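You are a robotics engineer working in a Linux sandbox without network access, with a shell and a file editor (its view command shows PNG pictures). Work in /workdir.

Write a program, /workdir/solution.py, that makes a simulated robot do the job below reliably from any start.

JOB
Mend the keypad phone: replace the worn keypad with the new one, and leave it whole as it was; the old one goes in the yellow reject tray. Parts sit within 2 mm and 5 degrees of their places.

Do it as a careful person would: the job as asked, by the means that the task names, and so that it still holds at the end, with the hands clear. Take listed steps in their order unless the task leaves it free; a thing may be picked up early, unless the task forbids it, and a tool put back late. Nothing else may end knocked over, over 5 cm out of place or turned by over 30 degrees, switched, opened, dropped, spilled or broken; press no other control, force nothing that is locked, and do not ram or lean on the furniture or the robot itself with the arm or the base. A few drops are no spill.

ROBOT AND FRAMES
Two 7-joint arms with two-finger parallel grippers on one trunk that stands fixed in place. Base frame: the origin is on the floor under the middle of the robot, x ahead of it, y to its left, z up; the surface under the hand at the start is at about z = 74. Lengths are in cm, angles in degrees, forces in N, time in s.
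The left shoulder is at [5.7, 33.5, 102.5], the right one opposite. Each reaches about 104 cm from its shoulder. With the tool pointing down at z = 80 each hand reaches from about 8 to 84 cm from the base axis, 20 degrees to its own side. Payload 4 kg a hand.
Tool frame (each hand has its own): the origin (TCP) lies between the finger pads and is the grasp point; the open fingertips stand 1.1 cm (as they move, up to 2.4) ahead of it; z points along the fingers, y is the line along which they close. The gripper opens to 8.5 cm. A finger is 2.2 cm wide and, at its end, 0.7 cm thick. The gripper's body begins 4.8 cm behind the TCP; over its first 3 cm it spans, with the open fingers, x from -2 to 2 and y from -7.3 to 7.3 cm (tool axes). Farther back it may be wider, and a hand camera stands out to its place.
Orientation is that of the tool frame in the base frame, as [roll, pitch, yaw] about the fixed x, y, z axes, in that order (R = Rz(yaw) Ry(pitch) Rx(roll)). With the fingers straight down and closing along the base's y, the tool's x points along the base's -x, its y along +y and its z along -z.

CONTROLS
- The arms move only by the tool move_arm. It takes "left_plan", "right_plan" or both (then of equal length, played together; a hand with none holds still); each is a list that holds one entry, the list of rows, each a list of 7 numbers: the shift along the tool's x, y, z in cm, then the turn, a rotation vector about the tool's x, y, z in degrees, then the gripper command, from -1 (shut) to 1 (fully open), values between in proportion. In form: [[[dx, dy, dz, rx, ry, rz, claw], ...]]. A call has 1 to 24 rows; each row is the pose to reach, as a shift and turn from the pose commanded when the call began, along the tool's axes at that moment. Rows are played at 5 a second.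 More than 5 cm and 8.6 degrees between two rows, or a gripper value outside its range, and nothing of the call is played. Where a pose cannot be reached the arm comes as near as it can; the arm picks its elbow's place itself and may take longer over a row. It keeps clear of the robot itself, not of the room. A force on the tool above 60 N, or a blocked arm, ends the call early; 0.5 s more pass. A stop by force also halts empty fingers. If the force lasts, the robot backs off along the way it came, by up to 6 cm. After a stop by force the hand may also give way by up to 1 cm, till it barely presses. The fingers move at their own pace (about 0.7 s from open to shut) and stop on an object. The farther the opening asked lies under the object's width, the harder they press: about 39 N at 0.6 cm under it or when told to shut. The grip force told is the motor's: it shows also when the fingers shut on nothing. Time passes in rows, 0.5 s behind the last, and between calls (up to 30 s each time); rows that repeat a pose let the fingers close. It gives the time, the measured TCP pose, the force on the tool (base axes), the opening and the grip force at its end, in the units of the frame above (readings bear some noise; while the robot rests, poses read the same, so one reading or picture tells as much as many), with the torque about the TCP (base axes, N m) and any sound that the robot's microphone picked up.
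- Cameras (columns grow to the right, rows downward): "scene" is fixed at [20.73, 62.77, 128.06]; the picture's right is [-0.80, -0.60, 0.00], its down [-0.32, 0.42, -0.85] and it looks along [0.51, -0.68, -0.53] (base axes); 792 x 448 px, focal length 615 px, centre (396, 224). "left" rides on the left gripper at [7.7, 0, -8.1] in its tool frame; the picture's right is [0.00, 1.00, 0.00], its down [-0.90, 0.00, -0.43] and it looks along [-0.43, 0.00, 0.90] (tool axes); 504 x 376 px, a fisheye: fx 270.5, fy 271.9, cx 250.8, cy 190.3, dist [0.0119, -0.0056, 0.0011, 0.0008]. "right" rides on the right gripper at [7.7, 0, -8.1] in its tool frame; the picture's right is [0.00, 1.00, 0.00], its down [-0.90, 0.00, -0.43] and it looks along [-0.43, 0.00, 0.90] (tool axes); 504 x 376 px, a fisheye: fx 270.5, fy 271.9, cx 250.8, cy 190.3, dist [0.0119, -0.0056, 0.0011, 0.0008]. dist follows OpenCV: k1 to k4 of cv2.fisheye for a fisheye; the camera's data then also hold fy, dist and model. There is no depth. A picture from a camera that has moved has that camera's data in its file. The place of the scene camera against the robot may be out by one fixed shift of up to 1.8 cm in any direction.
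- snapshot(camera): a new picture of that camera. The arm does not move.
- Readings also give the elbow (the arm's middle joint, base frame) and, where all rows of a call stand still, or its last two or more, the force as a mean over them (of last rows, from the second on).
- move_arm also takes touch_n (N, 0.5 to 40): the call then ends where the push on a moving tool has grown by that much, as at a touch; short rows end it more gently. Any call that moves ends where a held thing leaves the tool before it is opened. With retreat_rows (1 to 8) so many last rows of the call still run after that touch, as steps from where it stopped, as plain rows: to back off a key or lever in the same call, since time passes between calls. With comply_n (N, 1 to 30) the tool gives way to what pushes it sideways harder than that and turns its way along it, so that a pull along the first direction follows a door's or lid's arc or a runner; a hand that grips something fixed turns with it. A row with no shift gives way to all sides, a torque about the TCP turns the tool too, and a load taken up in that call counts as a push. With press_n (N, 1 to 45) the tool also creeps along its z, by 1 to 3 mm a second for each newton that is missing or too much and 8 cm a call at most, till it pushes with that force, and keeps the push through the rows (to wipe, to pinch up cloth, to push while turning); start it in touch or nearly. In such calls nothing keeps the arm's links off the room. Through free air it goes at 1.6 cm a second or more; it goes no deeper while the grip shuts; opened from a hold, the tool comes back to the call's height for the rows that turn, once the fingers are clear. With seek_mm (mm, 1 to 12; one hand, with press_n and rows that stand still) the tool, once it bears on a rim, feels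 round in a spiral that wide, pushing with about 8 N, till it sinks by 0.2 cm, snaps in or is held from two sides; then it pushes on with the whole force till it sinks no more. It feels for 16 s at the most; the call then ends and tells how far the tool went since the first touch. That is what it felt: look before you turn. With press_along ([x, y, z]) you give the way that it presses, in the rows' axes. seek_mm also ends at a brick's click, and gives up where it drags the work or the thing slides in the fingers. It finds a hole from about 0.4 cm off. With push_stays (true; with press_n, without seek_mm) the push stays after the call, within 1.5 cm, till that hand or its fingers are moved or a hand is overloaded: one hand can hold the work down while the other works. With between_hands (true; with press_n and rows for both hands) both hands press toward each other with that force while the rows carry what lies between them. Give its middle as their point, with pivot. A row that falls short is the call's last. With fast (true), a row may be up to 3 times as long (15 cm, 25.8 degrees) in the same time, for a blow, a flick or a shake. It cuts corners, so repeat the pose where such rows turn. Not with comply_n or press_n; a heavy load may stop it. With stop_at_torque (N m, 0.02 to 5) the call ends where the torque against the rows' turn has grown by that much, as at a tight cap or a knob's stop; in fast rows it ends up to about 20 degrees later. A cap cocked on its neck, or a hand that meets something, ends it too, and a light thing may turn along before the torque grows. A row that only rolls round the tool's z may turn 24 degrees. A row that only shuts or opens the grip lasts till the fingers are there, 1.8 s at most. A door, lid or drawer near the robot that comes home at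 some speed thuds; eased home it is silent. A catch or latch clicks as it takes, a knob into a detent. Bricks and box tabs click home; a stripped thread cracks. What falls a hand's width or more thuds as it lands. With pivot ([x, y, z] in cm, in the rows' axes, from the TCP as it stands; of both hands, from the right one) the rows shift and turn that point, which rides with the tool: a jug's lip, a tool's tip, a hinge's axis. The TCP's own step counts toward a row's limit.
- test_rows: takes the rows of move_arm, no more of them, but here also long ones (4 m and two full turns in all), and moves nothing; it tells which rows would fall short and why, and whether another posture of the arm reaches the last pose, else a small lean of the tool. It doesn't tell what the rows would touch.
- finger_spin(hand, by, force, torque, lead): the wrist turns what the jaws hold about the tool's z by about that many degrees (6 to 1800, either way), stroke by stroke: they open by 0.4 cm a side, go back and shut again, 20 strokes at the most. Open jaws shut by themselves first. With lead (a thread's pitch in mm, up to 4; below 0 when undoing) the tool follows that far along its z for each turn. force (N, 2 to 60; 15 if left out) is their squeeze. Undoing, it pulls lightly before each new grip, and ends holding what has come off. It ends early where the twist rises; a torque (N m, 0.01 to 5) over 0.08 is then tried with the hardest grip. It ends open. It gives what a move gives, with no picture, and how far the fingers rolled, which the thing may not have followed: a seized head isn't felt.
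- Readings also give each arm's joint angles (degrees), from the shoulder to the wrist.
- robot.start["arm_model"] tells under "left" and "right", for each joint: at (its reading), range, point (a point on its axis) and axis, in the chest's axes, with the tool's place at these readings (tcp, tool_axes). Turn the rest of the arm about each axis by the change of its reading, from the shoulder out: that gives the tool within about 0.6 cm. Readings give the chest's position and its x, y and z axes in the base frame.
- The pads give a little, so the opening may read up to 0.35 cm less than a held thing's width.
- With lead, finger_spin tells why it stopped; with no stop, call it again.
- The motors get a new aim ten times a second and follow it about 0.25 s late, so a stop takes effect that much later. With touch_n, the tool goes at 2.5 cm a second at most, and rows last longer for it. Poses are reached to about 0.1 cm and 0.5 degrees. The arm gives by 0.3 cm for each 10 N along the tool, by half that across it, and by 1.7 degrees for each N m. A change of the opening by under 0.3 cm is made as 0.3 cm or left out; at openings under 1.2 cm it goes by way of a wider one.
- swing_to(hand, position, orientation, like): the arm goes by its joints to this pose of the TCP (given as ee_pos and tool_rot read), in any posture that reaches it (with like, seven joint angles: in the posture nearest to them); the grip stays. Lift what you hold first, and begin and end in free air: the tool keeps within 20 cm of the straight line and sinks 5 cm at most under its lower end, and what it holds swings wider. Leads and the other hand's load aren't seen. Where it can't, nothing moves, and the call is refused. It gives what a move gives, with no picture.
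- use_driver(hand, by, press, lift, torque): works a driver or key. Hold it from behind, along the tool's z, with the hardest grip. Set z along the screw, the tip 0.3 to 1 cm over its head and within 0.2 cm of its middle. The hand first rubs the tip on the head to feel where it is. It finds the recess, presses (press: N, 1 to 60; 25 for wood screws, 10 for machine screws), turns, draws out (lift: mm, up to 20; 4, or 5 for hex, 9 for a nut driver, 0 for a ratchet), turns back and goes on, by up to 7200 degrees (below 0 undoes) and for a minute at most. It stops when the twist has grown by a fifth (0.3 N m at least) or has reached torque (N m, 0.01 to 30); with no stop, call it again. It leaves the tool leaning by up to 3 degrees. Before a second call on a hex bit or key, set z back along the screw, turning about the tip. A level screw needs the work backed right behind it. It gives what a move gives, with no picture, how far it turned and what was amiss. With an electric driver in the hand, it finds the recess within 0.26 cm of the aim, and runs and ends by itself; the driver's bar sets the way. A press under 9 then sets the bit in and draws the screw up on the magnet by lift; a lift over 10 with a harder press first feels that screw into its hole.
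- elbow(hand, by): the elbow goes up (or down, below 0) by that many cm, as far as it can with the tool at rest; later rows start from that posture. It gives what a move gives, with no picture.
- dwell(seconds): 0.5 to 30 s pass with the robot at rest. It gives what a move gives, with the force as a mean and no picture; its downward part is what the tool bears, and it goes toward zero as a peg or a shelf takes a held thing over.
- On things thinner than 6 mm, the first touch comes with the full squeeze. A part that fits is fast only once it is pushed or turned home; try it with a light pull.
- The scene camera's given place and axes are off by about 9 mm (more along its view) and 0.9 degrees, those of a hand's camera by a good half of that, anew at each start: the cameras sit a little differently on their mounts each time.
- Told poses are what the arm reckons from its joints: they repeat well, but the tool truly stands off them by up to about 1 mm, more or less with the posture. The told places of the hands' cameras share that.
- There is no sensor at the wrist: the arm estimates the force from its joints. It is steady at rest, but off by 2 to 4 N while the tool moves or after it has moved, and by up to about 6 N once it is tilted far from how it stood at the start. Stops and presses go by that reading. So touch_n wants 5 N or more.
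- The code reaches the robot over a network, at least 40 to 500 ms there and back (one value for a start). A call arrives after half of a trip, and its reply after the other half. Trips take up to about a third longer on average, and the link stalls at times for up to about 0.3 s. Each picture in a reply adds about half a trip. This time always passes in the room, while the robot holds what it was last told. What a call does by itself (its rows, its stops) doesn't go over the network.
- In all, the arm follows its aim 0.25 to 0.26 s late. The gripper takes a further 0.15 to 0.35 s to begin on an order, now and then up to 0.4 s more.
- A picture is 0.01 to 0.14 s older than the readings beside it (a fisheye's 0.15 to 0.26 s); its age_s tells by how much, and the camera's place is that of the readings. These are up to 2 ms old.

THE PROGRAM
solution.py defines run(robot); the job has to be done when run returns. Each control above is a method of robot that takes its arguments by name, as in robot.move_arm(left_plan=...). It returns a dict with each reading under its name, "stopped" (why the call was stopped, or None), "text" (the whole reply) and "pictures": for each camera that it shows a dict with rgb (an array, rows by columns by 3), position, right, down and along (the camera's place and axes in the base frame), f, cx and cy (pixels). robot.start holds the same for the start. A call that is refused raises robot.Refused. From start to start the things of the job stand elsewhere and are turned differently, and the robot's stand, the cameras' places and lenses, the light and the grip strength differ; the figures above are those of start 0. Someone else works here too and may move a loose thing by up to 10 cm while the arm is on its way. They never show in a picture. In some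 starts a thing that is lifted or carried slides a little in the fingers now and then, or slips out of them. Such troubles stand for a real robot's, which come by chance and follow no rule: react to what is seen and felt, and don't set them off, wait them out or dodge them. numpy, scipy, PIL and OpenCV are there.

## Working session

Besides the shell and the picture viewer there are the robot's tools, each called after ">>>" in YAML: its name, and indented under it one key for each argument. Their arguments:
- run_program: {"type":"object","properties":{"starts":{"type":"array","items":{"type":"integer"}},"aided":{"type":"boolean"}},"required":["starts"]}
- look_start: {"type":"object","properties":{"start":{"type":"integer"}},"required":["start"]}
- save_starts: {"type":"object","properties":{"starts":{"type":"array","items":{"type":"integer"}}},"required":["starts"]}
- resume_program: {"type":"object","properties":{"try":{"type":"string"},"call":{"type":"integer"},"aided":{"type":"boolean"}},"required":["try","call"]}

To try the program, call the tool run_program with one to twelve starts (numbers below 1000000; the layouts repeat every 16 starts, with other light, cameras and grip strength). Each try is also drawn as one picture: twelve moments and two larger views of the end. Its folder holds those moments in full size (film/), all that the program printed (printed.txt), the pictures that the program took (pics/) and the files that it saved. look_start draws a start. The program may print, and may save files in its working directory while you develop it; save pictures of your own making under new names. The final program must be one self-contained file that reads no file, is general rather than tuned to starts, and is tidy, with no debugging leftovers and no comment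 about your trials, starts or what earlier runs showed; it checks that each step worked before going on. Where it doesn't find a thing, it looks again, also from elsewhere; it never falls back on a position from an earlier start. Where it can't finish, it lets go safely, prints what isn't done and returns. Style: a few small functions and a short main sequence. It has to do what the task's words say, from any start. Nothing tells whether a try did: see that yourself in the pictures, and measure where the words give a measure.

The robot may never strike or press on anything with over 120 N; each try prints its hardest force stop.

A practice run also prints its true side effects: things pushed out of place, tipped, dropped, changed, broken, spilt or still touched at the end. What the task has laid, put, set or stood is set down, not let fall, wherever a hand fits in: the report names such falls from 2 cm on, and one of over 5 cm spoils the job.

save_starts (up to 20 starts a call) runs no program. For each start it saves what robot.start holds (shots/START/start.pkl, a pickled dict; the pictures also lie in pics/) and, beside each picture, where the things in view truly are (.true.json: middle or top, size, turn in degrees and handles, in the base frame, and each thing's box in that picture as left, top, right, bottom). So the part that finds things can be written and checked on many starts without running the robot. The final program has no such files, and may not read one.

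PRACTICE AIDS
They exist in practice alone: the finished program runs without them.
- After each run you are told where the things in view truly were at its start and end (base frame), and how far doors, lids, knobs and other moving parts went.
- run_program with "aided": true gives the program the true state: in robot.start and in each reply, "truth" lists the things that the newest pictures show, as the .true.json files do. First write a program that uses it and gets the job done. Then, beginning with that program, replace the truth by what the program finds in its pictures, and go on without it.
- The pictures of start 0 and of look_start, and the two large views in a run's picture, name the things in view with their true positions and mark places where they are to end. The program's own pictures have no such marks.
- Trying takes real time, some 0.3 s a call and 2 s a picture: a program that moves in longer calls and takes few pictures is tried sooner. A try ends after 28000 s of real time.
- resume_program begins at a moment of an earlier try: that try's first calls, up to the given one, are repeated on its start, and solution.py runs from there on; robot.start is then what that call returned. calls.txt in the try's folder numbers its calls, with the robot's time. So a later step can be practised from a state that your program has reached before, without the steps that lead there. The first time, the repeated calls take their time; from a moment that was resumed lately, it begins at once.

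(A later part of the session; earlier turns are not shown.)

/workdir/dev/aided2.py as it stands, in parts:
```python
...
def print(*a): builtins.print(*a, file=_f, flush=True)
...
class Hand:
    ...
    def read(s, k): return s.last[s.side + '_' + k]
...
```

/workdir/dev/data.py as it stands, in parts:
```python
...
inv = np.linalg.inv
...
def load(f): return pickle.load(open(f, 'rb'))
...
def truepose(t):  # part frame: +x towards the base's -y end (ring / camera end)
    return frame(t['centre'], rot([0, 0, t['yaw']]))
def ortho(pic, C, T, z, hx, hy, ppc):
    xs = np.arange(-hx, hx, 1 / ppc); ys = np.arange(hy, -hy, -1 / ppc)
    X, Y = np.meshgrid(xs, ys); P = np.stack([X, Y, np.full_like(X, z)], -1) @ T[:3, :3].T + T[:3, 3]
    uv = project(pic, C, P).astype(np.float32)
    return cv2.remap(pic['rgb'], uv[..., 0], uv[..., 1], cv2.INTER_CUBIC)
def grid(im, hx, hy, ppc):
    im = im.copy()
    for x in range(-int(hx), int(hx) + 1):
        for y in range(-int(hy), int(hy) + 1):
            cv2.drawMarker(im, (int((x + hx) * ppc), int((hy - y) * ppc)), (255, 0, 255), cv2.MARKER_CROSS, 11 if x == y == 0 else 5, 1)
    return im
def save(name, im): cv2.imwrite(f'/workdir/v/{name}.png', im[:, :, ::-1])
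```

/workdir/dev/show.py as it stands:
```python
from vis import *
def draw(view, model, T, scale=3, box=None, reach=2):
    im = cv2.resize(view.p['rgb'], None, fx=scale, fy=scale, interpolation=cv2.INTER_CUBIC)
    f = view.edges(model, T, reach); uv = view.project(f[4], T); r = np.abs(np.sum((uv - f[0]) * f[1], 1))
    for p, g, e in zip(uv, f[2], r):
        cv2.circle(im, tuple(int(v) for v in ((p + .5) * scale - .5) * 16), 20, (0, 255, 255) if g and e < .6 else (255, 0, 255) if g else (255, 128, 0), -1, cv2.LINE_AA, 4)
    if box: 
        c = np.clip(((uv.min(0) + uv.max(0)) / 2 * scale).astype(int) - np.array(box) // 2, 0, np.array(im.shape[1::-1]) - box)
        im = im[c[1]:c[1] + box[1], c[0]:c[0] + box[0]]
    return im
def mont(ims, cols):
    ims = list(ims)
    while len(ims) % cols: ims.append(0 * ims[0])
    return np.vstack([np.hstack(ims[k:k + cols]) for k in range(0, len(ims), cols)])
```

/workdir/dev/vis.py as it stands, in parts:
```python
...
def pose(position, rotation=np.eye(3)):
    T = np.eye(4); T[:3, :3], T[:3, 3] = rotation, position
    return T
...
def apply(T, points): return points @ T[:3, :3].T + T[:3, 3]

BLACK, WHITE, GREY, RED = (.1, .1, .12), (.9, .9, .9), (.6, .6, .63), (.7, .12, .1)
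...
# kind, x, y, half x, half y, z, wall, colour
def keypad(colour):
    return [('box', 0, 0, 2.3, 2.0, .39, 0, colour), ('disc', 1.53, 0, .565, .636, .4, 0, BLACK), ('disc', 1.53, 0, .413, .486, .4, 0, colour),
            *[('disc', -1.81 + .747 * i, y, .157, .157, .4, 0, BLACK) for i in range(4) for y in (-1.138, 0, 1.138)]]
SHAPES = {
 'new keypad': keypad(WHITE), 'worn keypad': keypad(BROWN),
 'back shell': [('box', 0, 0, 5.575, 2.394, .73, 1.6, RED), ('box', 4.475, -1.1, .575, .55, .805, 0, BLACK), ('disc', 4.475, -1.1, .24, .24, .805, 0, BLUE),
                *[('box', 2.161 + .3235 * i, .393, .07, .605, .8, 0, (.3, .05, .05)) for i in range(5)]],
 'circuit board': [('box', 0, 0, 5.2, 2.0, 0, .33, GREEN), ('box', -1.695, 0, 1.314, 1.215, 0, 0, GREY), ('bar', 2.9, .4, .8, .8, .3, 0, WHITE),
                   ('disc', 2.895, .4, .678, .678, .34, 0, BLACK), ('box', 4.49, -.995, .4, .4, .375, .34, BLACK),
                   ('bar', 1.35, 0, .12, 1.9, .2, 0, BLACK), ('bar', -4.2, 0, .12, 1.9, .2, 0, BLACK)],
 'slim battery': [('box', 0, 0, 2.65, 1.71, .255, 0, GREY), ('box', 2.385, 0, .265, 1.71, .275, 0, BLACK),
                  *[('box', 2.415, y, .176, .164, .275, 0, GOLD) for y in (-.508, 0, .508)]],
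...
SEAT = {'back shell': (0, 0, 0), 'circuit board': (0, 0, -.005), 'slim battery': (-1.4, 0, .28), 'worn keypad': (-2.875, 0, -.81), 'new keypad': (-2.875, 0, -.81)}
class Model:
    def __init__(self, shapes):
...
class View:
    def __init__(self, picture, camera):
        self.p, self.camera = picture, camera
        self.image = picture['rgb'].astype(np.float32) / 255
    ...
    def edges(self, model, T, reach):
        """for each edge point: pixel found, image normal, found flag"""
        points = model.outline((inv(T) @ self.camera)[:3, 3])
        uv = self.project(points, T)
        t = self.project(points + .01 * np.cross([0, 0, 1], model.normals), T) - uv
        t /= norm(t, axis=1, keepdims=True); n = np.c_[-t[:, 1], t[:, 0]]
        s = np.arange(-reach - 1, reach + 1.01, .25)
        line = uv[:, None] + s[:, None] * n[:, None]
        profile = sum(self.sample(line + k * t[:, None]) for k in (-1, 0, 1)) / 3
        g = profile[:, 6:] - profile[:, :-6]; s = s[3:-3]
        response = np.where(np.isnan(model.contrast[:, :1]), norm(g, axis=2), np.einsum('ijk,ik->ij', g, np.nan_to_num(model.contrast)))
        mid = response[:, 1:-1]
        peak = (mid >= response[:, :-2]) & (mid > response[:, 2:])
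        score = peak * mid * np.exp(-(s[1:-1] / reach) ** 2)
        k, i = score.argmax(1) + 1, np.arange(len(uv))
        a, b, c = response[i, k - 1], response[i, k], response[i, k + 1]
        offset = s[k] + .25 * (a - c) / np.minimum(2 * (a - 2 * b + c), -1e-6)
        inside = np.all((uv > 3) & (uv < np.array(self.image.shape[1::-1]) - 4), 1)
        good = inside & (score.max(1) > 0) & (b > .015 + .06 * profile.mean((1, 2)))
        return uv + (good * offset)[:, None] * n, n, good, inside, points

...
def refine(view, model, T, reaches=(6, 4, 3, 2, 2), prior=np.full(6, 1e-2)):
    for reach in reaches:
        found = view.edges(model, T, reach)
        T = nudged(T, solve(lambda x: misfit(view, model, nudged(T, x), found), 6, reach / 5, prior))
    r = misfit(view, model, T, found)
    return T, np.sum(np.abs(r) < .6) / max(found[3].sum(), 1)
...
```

```bash
cd /workdir; grep -h "try\|placed\|touch\|pressed\|snap" runs/019_start{13,17}/log.txt | cut -c1-120; grep  "try" runs/019_start{3,7,8,9,10,12,14,15,16,22}/log.txt | cut -c14-120 | grep -v batt
```

```text
touch [70.49 -3.43 80.89] [-0.3, 1.3, -0.1] 0.005018690405585724
   try new keypad (0, 0) [-0.02  0.02 -0.02] [-1.1, 0.5, 2.4]
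placed new keypad ([70.5, -0.6, 76.8], -90.0, 0)
   try circuit board (0, 0) [0.06 0.01 0.13] [-0.3, -0.8, 4.6]
   try circuit board (0, 0.06) [-0.01  0.05  0.13] [1.1, -0.2, 0.7]
   try circuit board (0, -0.06) [ 0.07 -0.04  0.14] [-0.8, 1.4, 4.2]
   try circuit board (0.06, 0) [ 0.03 -0.03  0.13] [0.2, 0.7, -0.6]
   try circuit board (-0.06, 0) [ 0.   -0.02  0.13] [1.4, 2.8, 1.2]
placed circuit board ([70.5, -3.5, 77.6], -90.0, 0)
   try slim battery (0, 0) [ 0.01 -0.02 -0.07] [1.4, -0.3, 2.1]
placed slim battery ([70.5, -2.1, 77.9], -90.0, 0)
   try back shell (0, 0) [0.01 0.   0.19] [1.7, 0.3, -1.3]
placed back shell ([70.5, -3.5, 77.7], -90.0, 0)
touch [70.5  -3.49 81.03]
   !! 353.3 ['heard: snap']
pressed [70.54 -3.44 80.82] [-11.8, -8.7, 27.7]
touch [70.56 -3.53 80.87] [-0.2, 2.0, 1.5] -0.05309041105606346
   try new keypad (0, 0) [-0.01 -0.01  0.01] [-1.1, 0.7, 1.8]
placed new keypad ([70.5, -0.6, 76.8], -90.0, 0)
   try circuit board (0, 0) [0.02 0.   0.12] [-0.6, 1.9, 0.6]
   try circuit board (0, 0.06) [-0.01  0.04  0.13] [-2.2, 1.7, 4.9]
   try circuit board (0, -0.06) [ 0.01 -0.04  0.05] [-3.9, 1.4, 3.9]
placed circuit board ([70.6, -3.5, 77.6], -90.0, 0)
   try slim battery (0, 0) [ 0.05  0.02 -0.05] [-1.5, 1.0, 3.6]
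placed slim battery ([70.6, -2.0, 77.9], -90.0, 0)
   try back shell (0, 0) [0.03 0.03 0.18] [-2.5, 0.0, 0.3]
placed back shell ([70.5, -3.4, 77.7], -90.0, 0)
touch [70.47 -3.47 81.  ]
   !! 306.4 ['heard: snap']
pressed [70.57 -3.41 80.82] [-12.1, -4.3, 28.5]
t3/log.txt:   try new keypad (0, 0) [ 0.06 -0.01  0.02] [-2.7, 1.1, 6.3]
t3/log.txt:   try circuit board (0, 0) [-0.04 -0.02  0.03] [0.6, -2.2, 3.8]
t3/log.txt:   try back shell (0, 0) [0.   0.05 0.61] [-2.1, 0.4, 2.7]
t3/log.txt:   try back shell (0, 0.06) [-0.03  0.09  0.54] [-2.7, 0.1, 2.2]
t3/log.txt:   try back shell (0, -0.06) [ 0.01 -0.08  0.66] [0.1, -0.3, 2.2]
t3/log.txt:   try back shell (0.06, 0) [ 0.09 -0.03  0.7 ] [-1.7, 0.6, 1.3]
t3/log.txt:   try back shell (-0.06, 0) [-0.03  0.04  0.11] [-2.3, -1.5, 2.8]
t7/log.txt:   try new keypad (0, 0) [0.01 0.01 0.11] [-0.2, 0.7, -1.1]
t7/log.txt:   try new keypad (0, 0.06) [0.04 0.02 0.1 ] [0.2, 1.1, -0.8]
t7/log.txt:   try new keypad (0, -0.06) [ 0.03 -0.01  0.31] [0.4, 0.2, -1.2]
t7/log.txt:   try new keypad (0.06, 0) [0.09 0.02 0.09] [-1.3, -0.1, 3.1]
t7/log.txt:   try new keypad (-0.06, 0) [-0.02  0.    0.1 ] [-0.4, 0.7, -0.8]
t7/log.txt:   try circuit board (0, 0) [ 0.   -0.04 -0.03] [-0.2, -3.6, 1.5]
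t7/log.txt:   try back shell (0, 0) [-0.06 -0.06  0.72] [-0.9, 0.7, -0.9]
t7/log.txt:   try back shell (0, 0.06) [0.01 0.04 0.19] [-0.1, 1.1, -0.2]
t8/log.txt:   try new keypad (0, 0) [ 0.12  0.01 -0.02] [1.6, 0.2, 2.4]
t8/log.txt:   try circuit board (0, 0) [0.02 0.03 0.02] [0.4, -1.1, 6.2]
t8/log.txt:   try back shell (0, 0) [ 0.05 -0.05  0.57] [-0.6, -0.3, -0.3]
t8/log.txt:   try back shell (0, 0.06) [0.   0.04 0.62] [1.1, 1.3, 2.4]
t8/log.txt:   try back shell (0, -0.06) [ 0.02 -0.04  0.07] [0.4, -0.5, 5.4]
t9/log.txt:   try new keypad (0, 0) [0.03 0.   0.03] [-0.2, 0.6, 4.1]
t9/log.txt:   try circuit board (0, 0) [0.02 0.02 0.19] [-1.5, -0.9, 1.6]
t9/log.txt:   try circuit board (0, 0.06) [-0.02  0.04  0.03] [-4.3, 0.2, 1.1]
t9/log.txt:   try back shell (0, 0) [ 0.06 -0.03  0.11] [-0.7, -0.7, 3.4]
t10/log.txt:   try new keypad (0, 0) [0.02 0.   0.08] [-0.9, 1.4, 7.3]
t10/log.txt:   try circuit board (0, 0) [-0.06 -0.04  0.07] [-0.3, -0.2, 0.8]
t10/log.txt:   try back shell (0, 0) [ 0.03 -0.01  0.11] [0.1, 0.8, 6.3]
t12/log.txt:   try new keypad (0, 0) [ 0.   -0.05  0.06] [-0.4, 0.9, 1.5]
t12/log.txt:   try circuit board (0, 0) [-0.05  0.03 -0.1 ] [1.6, -1.0, 0.2]
t12/log.txt:   try back shell (0, 0) [-0.03  0.    0.66] [1.8, 1.5, -1.3]
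t12/log.txt:   try back shell (0, 0.06) [0.01 0.01 0.65] [-0.2, 2.3, -0.7]
t12/log.txt:   try back shell (0, -0.06) [ 0.03 -0.08  0.66] [-1.8, 1.5, 0.0]
t12/log.txt:   try back shell (0.06, 0) [0.1  0.   0.68] [0.0, 0.4, -1.6]
t12/log.txt:   try back shell (-0.06, 0) [-0.02  0.03  0.54] [2.5, 1.1, -1.2]
t14/log.txt:   try new keypad (0, 0) [0.02 0.02 0.03] [-1.0, -1.1, 3.1]
t14/log.txt:   try circuit board (0, 0) [0.03 0.06 0.02] [-0.7, -1.7, 4.5]
t14/log.txt:   try back shell (0, 0) [ 0.04 -0.01  0.12] [0.0, -2.8, 1.7]
t15/log.txt:   try new keypad (0, 0) [-0.04  0.   -0.01] [-1.4, 0.2, 6.0]
t15/log.txt:   try circuit board (0, 0) [ 0.   -0.04 -0.02] [-2.0, 1.0, 5.6]
t15/log.txt:   try back shell (0, 0) [ 0.   -0.01  0.15] [-0.9, 0.7, 2.6]
t16/log.txt:   try new keypad (0, 0) [ 0.   -0.07  0.7 ] [1.2, -1.3, 1.0]
t16/log.txt:   try new keypad (0, 0.06) [0.03 0.09 0.78] [1.9, -0.5, 0.4]
t16/log.txt:   try new keypad (0, -0.06) [ 0.01 -0.07  0.68] [1.9, 0.8, -0.1]
t16/log.txt:   try new keypad (0.06, 0) [ 0.07 -0.01  0.76] [0.4, -1.2, -0.6]
t16/log.txt:   try new keypad (-0.06, 0) [-0.06  0.05  0.77] [-0.2, -1.2, 1.4]
t16/log.txt:   try circuit board (0, 0) [ 0.   -0.04 -0.02] [3.1, -0.5, 4.0]
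t16/log.txt:   try back shell (0, 0) [0.02 0.01 0.15] [0.3, -0.2, 2.2]
t22/log.txt:   try new keypad (0, 0) [ 0.02 -0.02  0.05] [-1.3, 2.1, 7.2]
t22/log.txt:   try circuit board (0, 0) [ 0.01 -0.01  0.12] [-1.1, 3.5, 6.2]
t22/log.txt:   try circuit board (0, 0.06) [0.01 0.01 0.23] [-0.3, 3.1, -0.3]
t22/log.txt:   try circuit board (0, -0.06) [ 0.02 -0.05  0.13] [-0.2, 2.5, 0.6]
t22/log.txt:   try circuit board (0.06, 0) [0.02 0.05 0.27] [-0.3, 1.4, 0.9]
t22/log.txt:   try circuit board (-0.06, 0) [-0.03 -0.01  0.09] [-2.0, -1.4, 4.1]
t22/log.txt:   try back shell (0, 0) [0.02 0.06 0.05] [0.0, 1.3, 2.1]
```

```bash
cd /workdir/dev; grep "keypad" ../runs/019_start16/log.txt | cut -c1-150 | head -8; cat > ev2.py <<'E'
from show import *
import data, pickle
np.set_printoptions(precision=3, suppress=True, linewidth=200)
MO = {k: Model(v) for k, v in SHAPES.items()}
B = pickle.load(open('bundle.pkl', 'rb'))
def six(D): return np.r_[D[:3, 3], Rotation.from_matrix(D[:3, :3]).as_rotvec(degrees=True)]
LEVEL = np.array([.01, .01, .01, 1e3, 1e3, .01])
ims=[]
for run,n in (('16','new keypad'),('12','back shell')):
    f=f'/workdir/runs/019_start{run}/log.pkl'; L=data.load(f); M=B['M'][f]; c = data.truepose(L[0]['truth']['back shell'])
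    for tag in ('seat ','seated ','placed '):
        e=[x for x in L if x['tag']==tag+n][0]; v=View(e['pic'],e['tool']@M)
        T,q=refine(v,MO[n],data.truepose(e['truth'][n]),(4,3,2,2)); V,_=refine(v, MO['phone vice'], c, (4, 3, 2, 2), LEVEL)
        print(run,tag,six(inv(V@pose(SEAT[n]))@T),q,'tcp in part',(inv(T)@e['tool'])[:3,3])
        if tag=='seated ': ims.append(draw(v,MO[n],T,3,(500,700)))
for f,M in B['M'].items():
    L=data.load(f); n='slim battery'; Hs=[]
    for e in L:
        if e['tag'] in ('lifted '+n,'seat '+n,'park '+n) and '019' in f:
            v=View(e['pic'],e['tool']@M); T0=data.truepose(e['truth'][n]); T,q=refine(v,MO[n],T0,(4,3,2,2)); d=six(inv(T0)@T); Hs.append((inv(T)@e['tool'])[[0,2],3])
            if abs(d[4])>2.2 and len(ims)<8: ims.append(draw(v,MO[n],T,4,(500,700))); print(f[14:25],e['tag'],d,q)
data.save('a',mont(ims,4))
E
python ev2.py
```

```text
pick worn keypad t 110.5 w 3.83 27.8 ([60.5, 14.4, 76.8], -90.0, 0) [60.54 14.46 79.09] stretch 58.5
   inhand lifted worn keypad 112.8 [-0.02 -0.03 -0.05] -90.0 0 3.83
   inhand tray worn keypad 117.0 [-0.23  0.15 -0.05] -90.0 8 3.83
pick new keypad t 139.5 w 3.83 26.8 ([59.5, 26.5, 75.7], -90.0, 0) [59.47 26.43 78.01] stretch 54.7
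   inhand lifted new keypad 141.7 [0.07 0.04 0.09] -90.0 0 3.83
   inhand seat new keypad 146.7 [0.   0.04 0.04] -90.0 0 3.83
   try new keypad (0, 0) [ 0.   -0.07  0.7 ] [1.2, -1.3, 1.0]
   try new keypad (0, 0.06) [0.03 0.09 0.78] [1.9, -0.5, 0.4]
16 seat  [-0.449  0.067  0.885  0.168  2.839 -0.472] 0.7379679144385026 tcp in part [0.273 0.005 2.822]
16 seated  [-0.492 -0.044  0.301  0.1    2.975 -0.18 ] 0.7540106951871658 tcp in part [0.265 0.006 2.8  ]
16 placed  [-0.003 -0.037  0.199  0.1    2.854 -0.052] 1.0 tcp in part [-0.346  0.007  5.892]
12 seat  [ 0.05   0.103  1.62   0.204 -0.222 -1.134] 0.859375 tcp in part [-0.008  0.011  1.634]
12 seated  [ 0.004  0.017  0.545  0.168  0.557 -0.525] 0.9010416666666666 tcp in part [-0.021  0.007  1.627]
12 placed  [ 0.04   0.005  0.156 -0.053 -0.186  0.097] 0.9947916666666666 tcp in part [-0.011 -0.043  5.058]
019_start13 lifted slim battery [-0.059 -0.002 -0.015 -0.369 -3.72  -0.233] 0.7578947368421053
019_start13 park slim battery [ 0.093 -0.009 -0.097 -0.367 -2.52  -0.131] 0.7473684210526316
019_start13 seat slim battery [-0.081 -0.005  0.038 -0.27  -2.524 -0.417] 0.6842105263157895
019_start16 seat slim battery [-0.027  0.063 -0.039 -0.566  3.706  0.133] 0.49473684210526314
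019_start7/ lifted slim battery [-0.091 -0.048 -0.164  0.181  2.486 -0.092] 0.7789473684210526
019_start8/ lifted slim battery [ 0.091 -0.086 -0.193 -1.305 -5.655 -0.664] 0.6842105263157895
```

View /workdir/v/a.png

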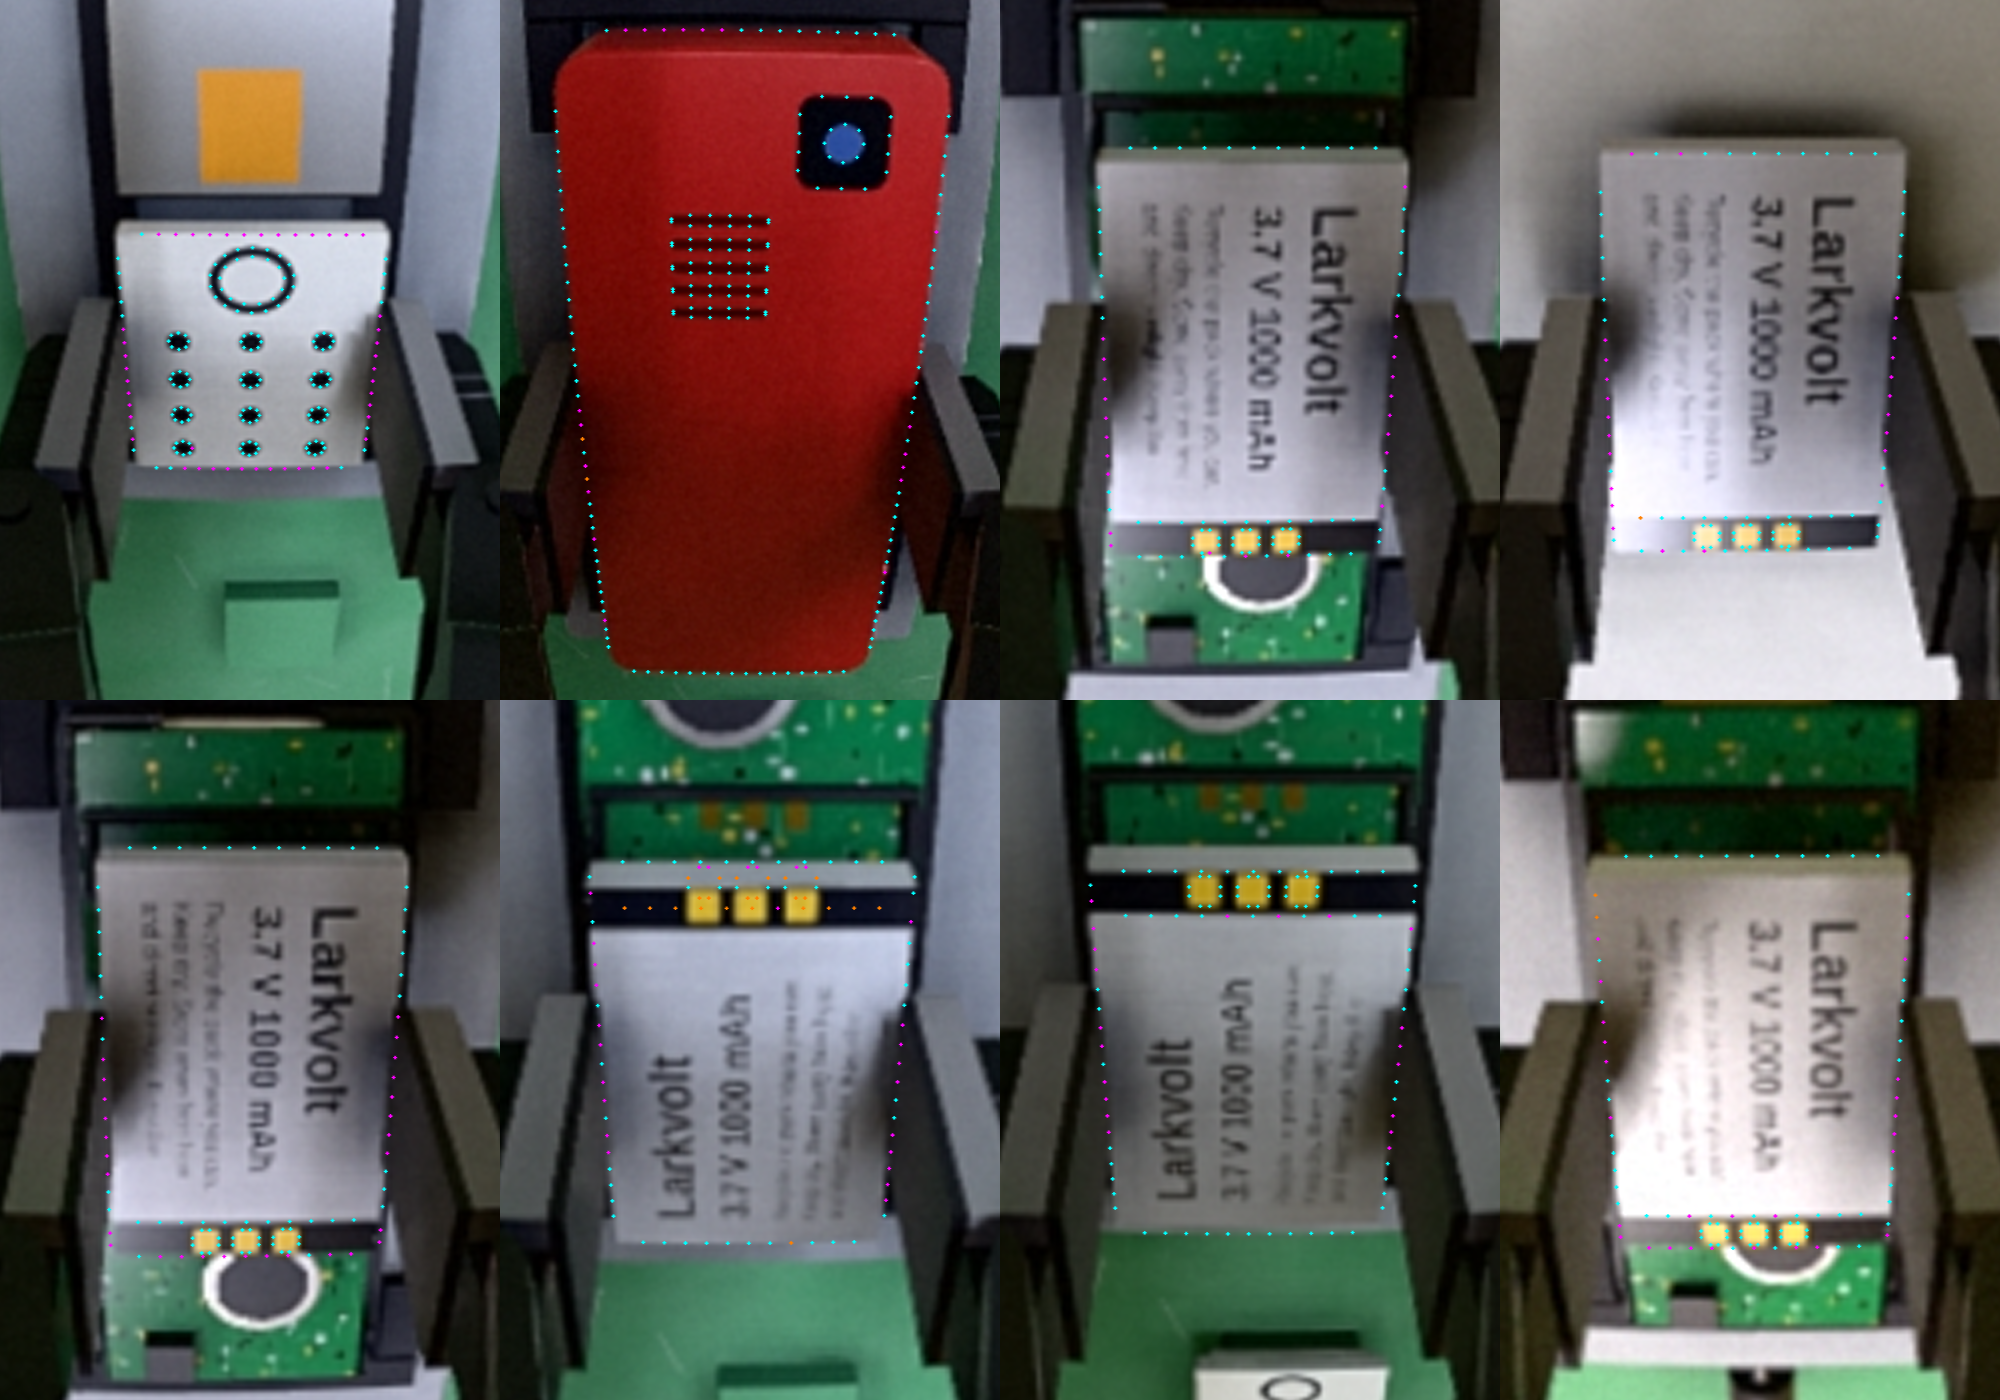

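```bash
cd /workdir/dev; cat > ev3.py <<'E'
from show import *
import data, pickle
np.set_printoptions(precision=3, suppress=True, linewidth=200)
MO = {k: Model(v) for k, v in SHAPES.items()}
B = pickle.load(open('bundle.pkl', 'rb'))
def six(D): return np.r_[D[:3, 3], Rotation.from_matrix(D[:3, :3]).as_rotvec(degrees=True)]
f=f'/workdir/runs/019_start16/log.pkl'; L=data.load(f); M=B['M'][f]
for e in L:
    kind,_,n=e['tag'].partition(' ')
    if n in MO and n in e['truth'] and ('keypad' in n or 'batt' in n):
        v=View(e['pic'],e['tool']@M); t=e['truth'][n]; T0=data.truepose(t)
        T,q=refine(v,MO[n],T0,(4,3,2,2)); print('%-22s'%e['tag'],e['t'],t['centre'],t['tilt'],six(inv(T0)@T),'%.2f'%q,e['tool'][:3,3],e['pic']['age_s'])
E
python ev3.py
```

```text
over slim battery      56.0 [60.5, 12.9, 77.9] 0 [-0.015  0.039 -0.02   0.215 -0.912  0.101] 0.92 [60.51 12.96 83.01] 0.224
at slim battery        59.9 [60.5, 12.9, 77.9] 0 [-0.054  0.026 -0.02   0.156 -0.529  0.081] 0.92 [60.56 12.91 80.16] 0.237
gripped slim battery   62.0 [60.5, 12.9, 77.9] 0 [-0.114  0.028 -0.191 -0.249  0.713 -0.159] 0.73 [60.55 12.87 80.07] 0.205
lifted slim battery    64.3 [60.5, 12.9, 79.4] 0 [-0.051 -0.019 -0.133 -0.242  0.465 -0.028] 0.73 [60.5  12.83 81.6 ] 0.21
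park slim battery      69.5 [46.5, 0.5, 75.0] 0 [-0.028 -0.022 -0.154  0.43   0.537 -0.191] 0.77 [46.48  0.39 77.21] 0.217
parked slim battery    75.6 [46.5, 0.5, 74.3] 0 [-0.069  0.018 -0.093 -0.118 -0.051 -0.003] 0.96 [46.54  0.5  79.45] 0.205
over worn keypad       104.3 [60.5, 14.4, 76.8] 0 [-0.045  0.013 -0.031 -0.082 -0.279  0.08 ] 0.98 [60.54 14.47 82.06] 0.217
at worn keypad         107.7 [60.5, 14.4, 76.8] 0 [-0.064  0.016 -0.077 -0.115 -0.208  0.063] 0.97 [60.53 14.47 79.05] 0.237
gripped worn keypad    110.5 [60.5, 14.4, 76.8] 0 [-0.346  0.029 -0.417 -0.021  2.608  0.051] 0.88 [60.54 14.46 79.09] 0.219
lifted worn keypad     112.8 [60.5, 14.4, 78.3] 0 [-0.325  0.011 -0.48   0.047  2.709 -0.002] 0.84 [60.52 14.43 80.54] 0.234
tray worn keypad       117.0 [68.9, -7.5, 79.7] 8 [-0.322  0.121 -0.486  6.811 -1.238  0.337] 0.82 [68.71 -7.29 81.94] 0.234
over new keypad        133.4 [59.5, 26.5, 75.7] 0 [-0.017  0.007 -0.071 -0.171 -0.166  0.123] 1.00 [59.49 26.53 80.95] 0.236
at new keypad          137.3 [59.5, 26.5, 75.7] 0 [-0.041 -0.009 -0.13   0.027  0.206  0.035] 0.96 [59.46 26.43 77.98] 0.233
gripped new keypad     139.5 [59.5, 26.5, 75.7] 0 [-0.354 -0.052 -0.5   -0.263  2.898 -0.067] 0.79 [59.47 26.43 78.01] 0.224
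lifted new keypad      141.7 [59.4, 26.5, 77.1] 0 [-0.395  0.019 -0.412 -0.208  2.906 -0.101] 0.78 [59.44 26.47 79.5 ] 0.226
seat new keypad        146.7 [60.6, 14.5, 78.1] 0 [-0.383 -0.024 -0.455  0.169  2.858 -0.482] 0.74 [60.57 14.47 80.45] 0.233
seated new keypad      169.8 [60.5, 14.6, 77.5] 0 [-0.321 -0.02  -0.422  0.103  3.001 -0.23 ] 0.75 [60.48 14.51 79.86] 0.208
placed new keypad      175.0 [60.5, 14.4, 77.0] 4 [-0.02  -0.018 -0.032  0.097  2.87  -0.074] 1.00 [60.48 14.47 82.87] 0.225
over slim battery      209.4 [46.5, 0.5, 74.3] 0 [-0.071  0.016 -0.111 -0.225 -0.132 -0.006] 0.94 [46.48  0.48 79.42] 0.215
at slim battery        213.7 [46.5, 0.5, 74.3] 0 [-0.087  0.036 -0.064 -0.044  0.151  0.046] 0.97 [46.52  0.42 76.46] 0.225
gripped slim battery   215.9 [46.5, 0.5, 74.3] 0 [-0.168  0.026 -0.189  0.135  0.722 -0.577] 0.78 [46.53  0.42 76.5 ] 0.207
lifted slim battery    218.2 [46.5, 0.5, 75.8] 0 [-0.197  0.073 -0.222 -0.089  0.834 -0.525] 0.81 [46.58  0.43 77.99] 0.235
seat slim battery      223.9 [60.5, 12.9, 79.1] 1 [-0.027  0.063 -0.039 -0.566  3.706  0.133] 0.49 [60.59 12.94 81.36] 0.233
seated slim battery    230.3 [60.6, 13.0, 77.9] 0 [-0.083 -0.023 -0.168  0.028  0.492 -0.056] 0.76 [60.59 12.86 80.09] 0.211
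placed slim battery    236.0 [60.6, 13.0, 77.9] 0 [-0.018 -0.009 -0.011  0.209 -0.637  0.16 ] 0.95 [60.57 12.9  82.77] 0.222
```

```bash
cd /workdir/dev; python - <<'E'
s=open('vis.py').read()
s=s.replace("""    def __init__(self, picture, camera):
        self.p, self.camera = picture, camera""","""    def __init__(self, picture, tool, mount, opening):
        self.p, self.tool, self.camera, self.opening = picture, tool, tool @ mount, opening""")
s=s.replace("""        good = inside &""","""        x, y, _ = np.abs(apply(inv(self.tool) @ T, points)).T
        inside &= (x > 1.45) | (np.abs(y - self.opening / 2) > .2)
        good = inside &""")
s=s.replace("('box', 0, 0, 2.65, 1.71, .255, 0, GREY)","('box', 0, 0, 2.65, 1.7, .265, .54, GREY)")
s=s.replace("def keypad(colour):\n    return [('box', 0, 0, 2.3, 2.0, .39, 0, colour)","def keypad(colour):\n    return [('box', 0, 0, 2.3, 2.0, .39, .35, colour)")
open('vis.py','w').write(s)
E
cat > ev4.py <<'E'
from show import *
import data, pickle
np.set_printoptions(precision=3, suppress=True, linewidth=200)
MO = {k: Model(v) for k, v in SHAPES.items()}
B = pickle.load(open('bundle.pkl', 'rb'))
def six(D): return np.r_[D[:3, 3], Rotation.from_matrix(D[:3, :3]).as_rotvec(degrees=True)]
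def scaled(n, sy, sx=1): return Model([(k, x * sx, y * sy, a * sx, b * sy, *r) for k, x, y, a, b, *r in SHAPES[n]])
out = {}
for f, M in B['M'].items():
    if '019' not in f: continue
    L = data.load(f)
    for e in L:
        kind, _, n = e['tag'].partition(' ')
        if n not in SEAT or n not in e['truth'] or e['side'] != 'left': continue
        v = View(e['pic'], e['tool'], M, e['w']); T0 = data.truepose(e['truth'][n])
        if kind == 'over': A, q = refine(v, MO[n], T0, (6, 4, 3, 2, 2), np.array([.01,.01,.01,1e3,1e3,.01])); O = A
        if kind == 'at': A, q = refine(v, MO[n], A, (4, 3, 2, 2), np.array([.01,.01,.01,1e3,1e3,.01])); out.setdefault((n, 'over->at', ''), []).append(np.r_[six(inv(O) @ A), q])
        if kind == 'gripped': H = inv(e['tool']) @ A
        if kind in ('gripped', 'seat', 'park'):
            for sy, sx in ([(.95,1), (.96,1), (.97,1), (.96, 1.01), (.96,1.02)] if 'keypad' in n and kind=='gripped' else [(.96,1)] if 'keypad' in n else [(1,1)]):
                T, q = refine(v, scaled(n, sy, sx), e['tool'] @ H, (4, 3, 2, 2))
                out.setdefault((n, kind, str((sy,sx))), []).append(np.r_[six(inv(e['tool'] @ H) @ T), q])
for k in sorted(out):
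    a = np.array(out[k]); print('%-42s' % ' '.join(k), '%2d' % len(a), 'med', np.median(a, 0), 'sd', a.std(0)[:6], 'minq %.2f' % a[:, 6].min())
E
python ev4.py
```

```text
back shell gripped (1, 1)                  16 med [-0.002  0.01  -0.002  0.13  -0.012  0.027  0.964] sd [0.011 0.054 0.009 0.198 0.101 0.271] minq 0.88
back shell over->at                        16 med [-0.007 -0.004  0.002  0.001 -0.003  0.007  0.971] sd [0.014 0.02  0.02  0.001 0.014 0.058] minq 0.92
back shell park (1, 1)                      8 med [-0.027  0.    -0.03   0.157  0.122 -0.015  0.982] sd [0.008 0.012 0.016 0.273 0.071 0.06 ] minq 0.94
back shell seat (1, 1)                      8 med [-0.003  0.071  0.006 -0.013  0.044  0.389  0.923] sd [0.006 0.065 0.009 0.29  0.073 0.347] minq 0.89
circuit board gripped (1, 1)               16 med [-0.006  0.033 -0.005  0.202  0.063 -0.036  0.943] sd [0.024 0.047 0.015 0.315 0.277 0.212] minq 0.82
circuit board over->at                     16 med [ 0.003 -0.007  0.016 -0.     0.003  0.023  0.92 ] sd [0.016 0.011 0.017 0.001 0.006 0.057] minq 0.75
circuit board park (1, 1)                   8 med [-0.023  0.017 -0.07  -0.046 -0.09  -0.042  0.957] sd [0.023 0.033 0.027 0.321 0.173 0.134] minq 0.95
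circuit board seat (1, 1)                   8 med [ 0.01   0.052  0.034 -0.203 -0.343 -0.017  0.907] sd [0.042 0.055 0.04  0.504 0.241 0.335] minq 0.79
new keypad gripped (0.95, 1)               10 med [ 0.081  0.051  0.1    0.026 -0.735 -0.004  0.994] sd [0.171 0.058 0.223 1.249 1.51  1.64 ] minq 0.15
new keypad gripped (0.96, 1)               10 med [ 0.028  0.051  0.03  -0.122 -0.177  0.024  0.994] sd [0.236 0.056 0.282 0.324 0.624 1.086] minq 0.20
new keypad gripped (0.96, 1.01)            10 med [ 0.016  0.051  0.014  0.04  -0.765  0.036  0.994] sd [0.239 0.057 0.287 0.36  0.627 1.098] minq 0.20
new keypad gripped (0.96, 1.02)            10 med [ 0.003  0.051 -0.005  0.02  -1.432  0.035  0.988] sd [0.222 0.056 0.264 0.389 0.554 1.113] minq 0.20
new keypad gripped (0.97, 1)               10 med [-0.033  0.051 -0.052 -0.193  0.422  0.017  0.981] sd [0.232 0.057 0.274 0.404 0.721 1.126] minq 0.19
new keypad over->at                        10 med [-0.015 -0.016 -0.006 -0.     0.    -0.047  0.989] sd [0.066 0.037 0.11  0.001 0.002 0.832] minq 0.14
new keypad park (0.96, 1)                   2 med [-0.048  0.116 -0.037  0.183 -2.367 -1.472  0.355] sd [0.38  0.064 0.495 0.886 1.467 2.064] minq 0.23
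new keypad seat (0.96, 1)                   8 med [ 0.038  0.051  0.045 -0.148 -0.389 -0.012  0.984] sd [0.029 0.036 0.04  0.235 0.188 0.205] minq 0.92
slim battery gripped (1, 1)                17 med [ 0.002  0.001 -0.013  0.165 -0.276 -0.042  0.915] sd [0.027 0.042 0.027 0.334 0.283 0.207] minq 0.85
slim battery over->at                      17 med [-0.01  -0.003  0.021  0.    -0.006  0.042  0.895] sd [0.032 0.015 0.043 0.001 0.003 0.099] minq 0.82
slim battery park (1, 1)                    9 med [-0.016  0.022 -0.049  0.333 -0.622 -0.067  0.877] sd [0.036 0.038 0.043 0.4   0.316 0.164] minq 0.71
slim battery seat (1, 1)                    8 med [ 0.047 -0.015  0.061  0.082 -0.63  -0.085  0.904] sd [0.028 0.031 0.038 0.398 0.299 0.226] minq 0.84
worn keypad gripped (0.95, 1)               8 med [ 0.096  0.022  0.116 -0.096 -0.789  0.063  0.891] sd [0.03  0.004 0.033 0.206 0.305 0.139] minq 0.85
worn keypad gripped (0.96, 1)               8 med [ 0.013  0.021  0.02  -0.09  -0.121  0.066  0.884] sd [0.029 0.004 0.032 0.205 0.298 0.126] minq 0.86
worn keypad gripped (0.96, 1.01)            8 med [ 0.008  0.02   0.011 -0.104 -0.751  0.072  0.888] sd [0.031 0.004 0.032 0.209 0.302 0.135] minq 0.85
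worn keypad gripped (0.96, 1.02)            8 med [ 0.015  0.02   0.009 -0.139 -1.42   0.074  0.894] sd [0.03  0.005 0.028 0.191 0.289 0.147] minq 0.85
worn keypad gripped (0.97, 1)               8 med [-0.074  0.019 -0.085 -0.081  0.6    0.066  0.876] sd [0.024 0.006 0.03  0.177 0.324 0.109] minq 0.83
worn keypad over->at                        8 med [-0.008  0.004 -0.001 -0.001 -0.002 -0.012  0.909] sd [0.012 0.024 0.026 0.001 0.001 0.098] minq 0.90
```

```bash
cd /workdir/dev; python - <<'E'
from show import *
import data, pickle
B = pickle.load(open('bundle.pkl', 'rb')); ims=[]
for run in ('13','14','3','8'):
    f=f'/workdir/runs/019_start{run}/log.pkl'; L=data.load(f); M=B['M'][f]
    for tag in ('overview','left tray'):
        e=[x for x in L if x['tag']==tag][0]; T=data.truepose(e['truth']['yellow reject tray'])
        ims.append(data.grid(data.ortho(e['pic'],e['tool']@M,T,1.1,6,6,38),6,6,38))
print(e['truth']['yellow reject tray'])
data.save('a',mont(ims,4))
E
```

```text
{'name': 'yellow reject tray', 'centre': [74.0, -27.5, 75.7], 'size': [9.0, 8.0, 2.2], 'yaw': -90.0, 'tilt': 0, 'foot_top_z': [74.6, 76.8]}
```

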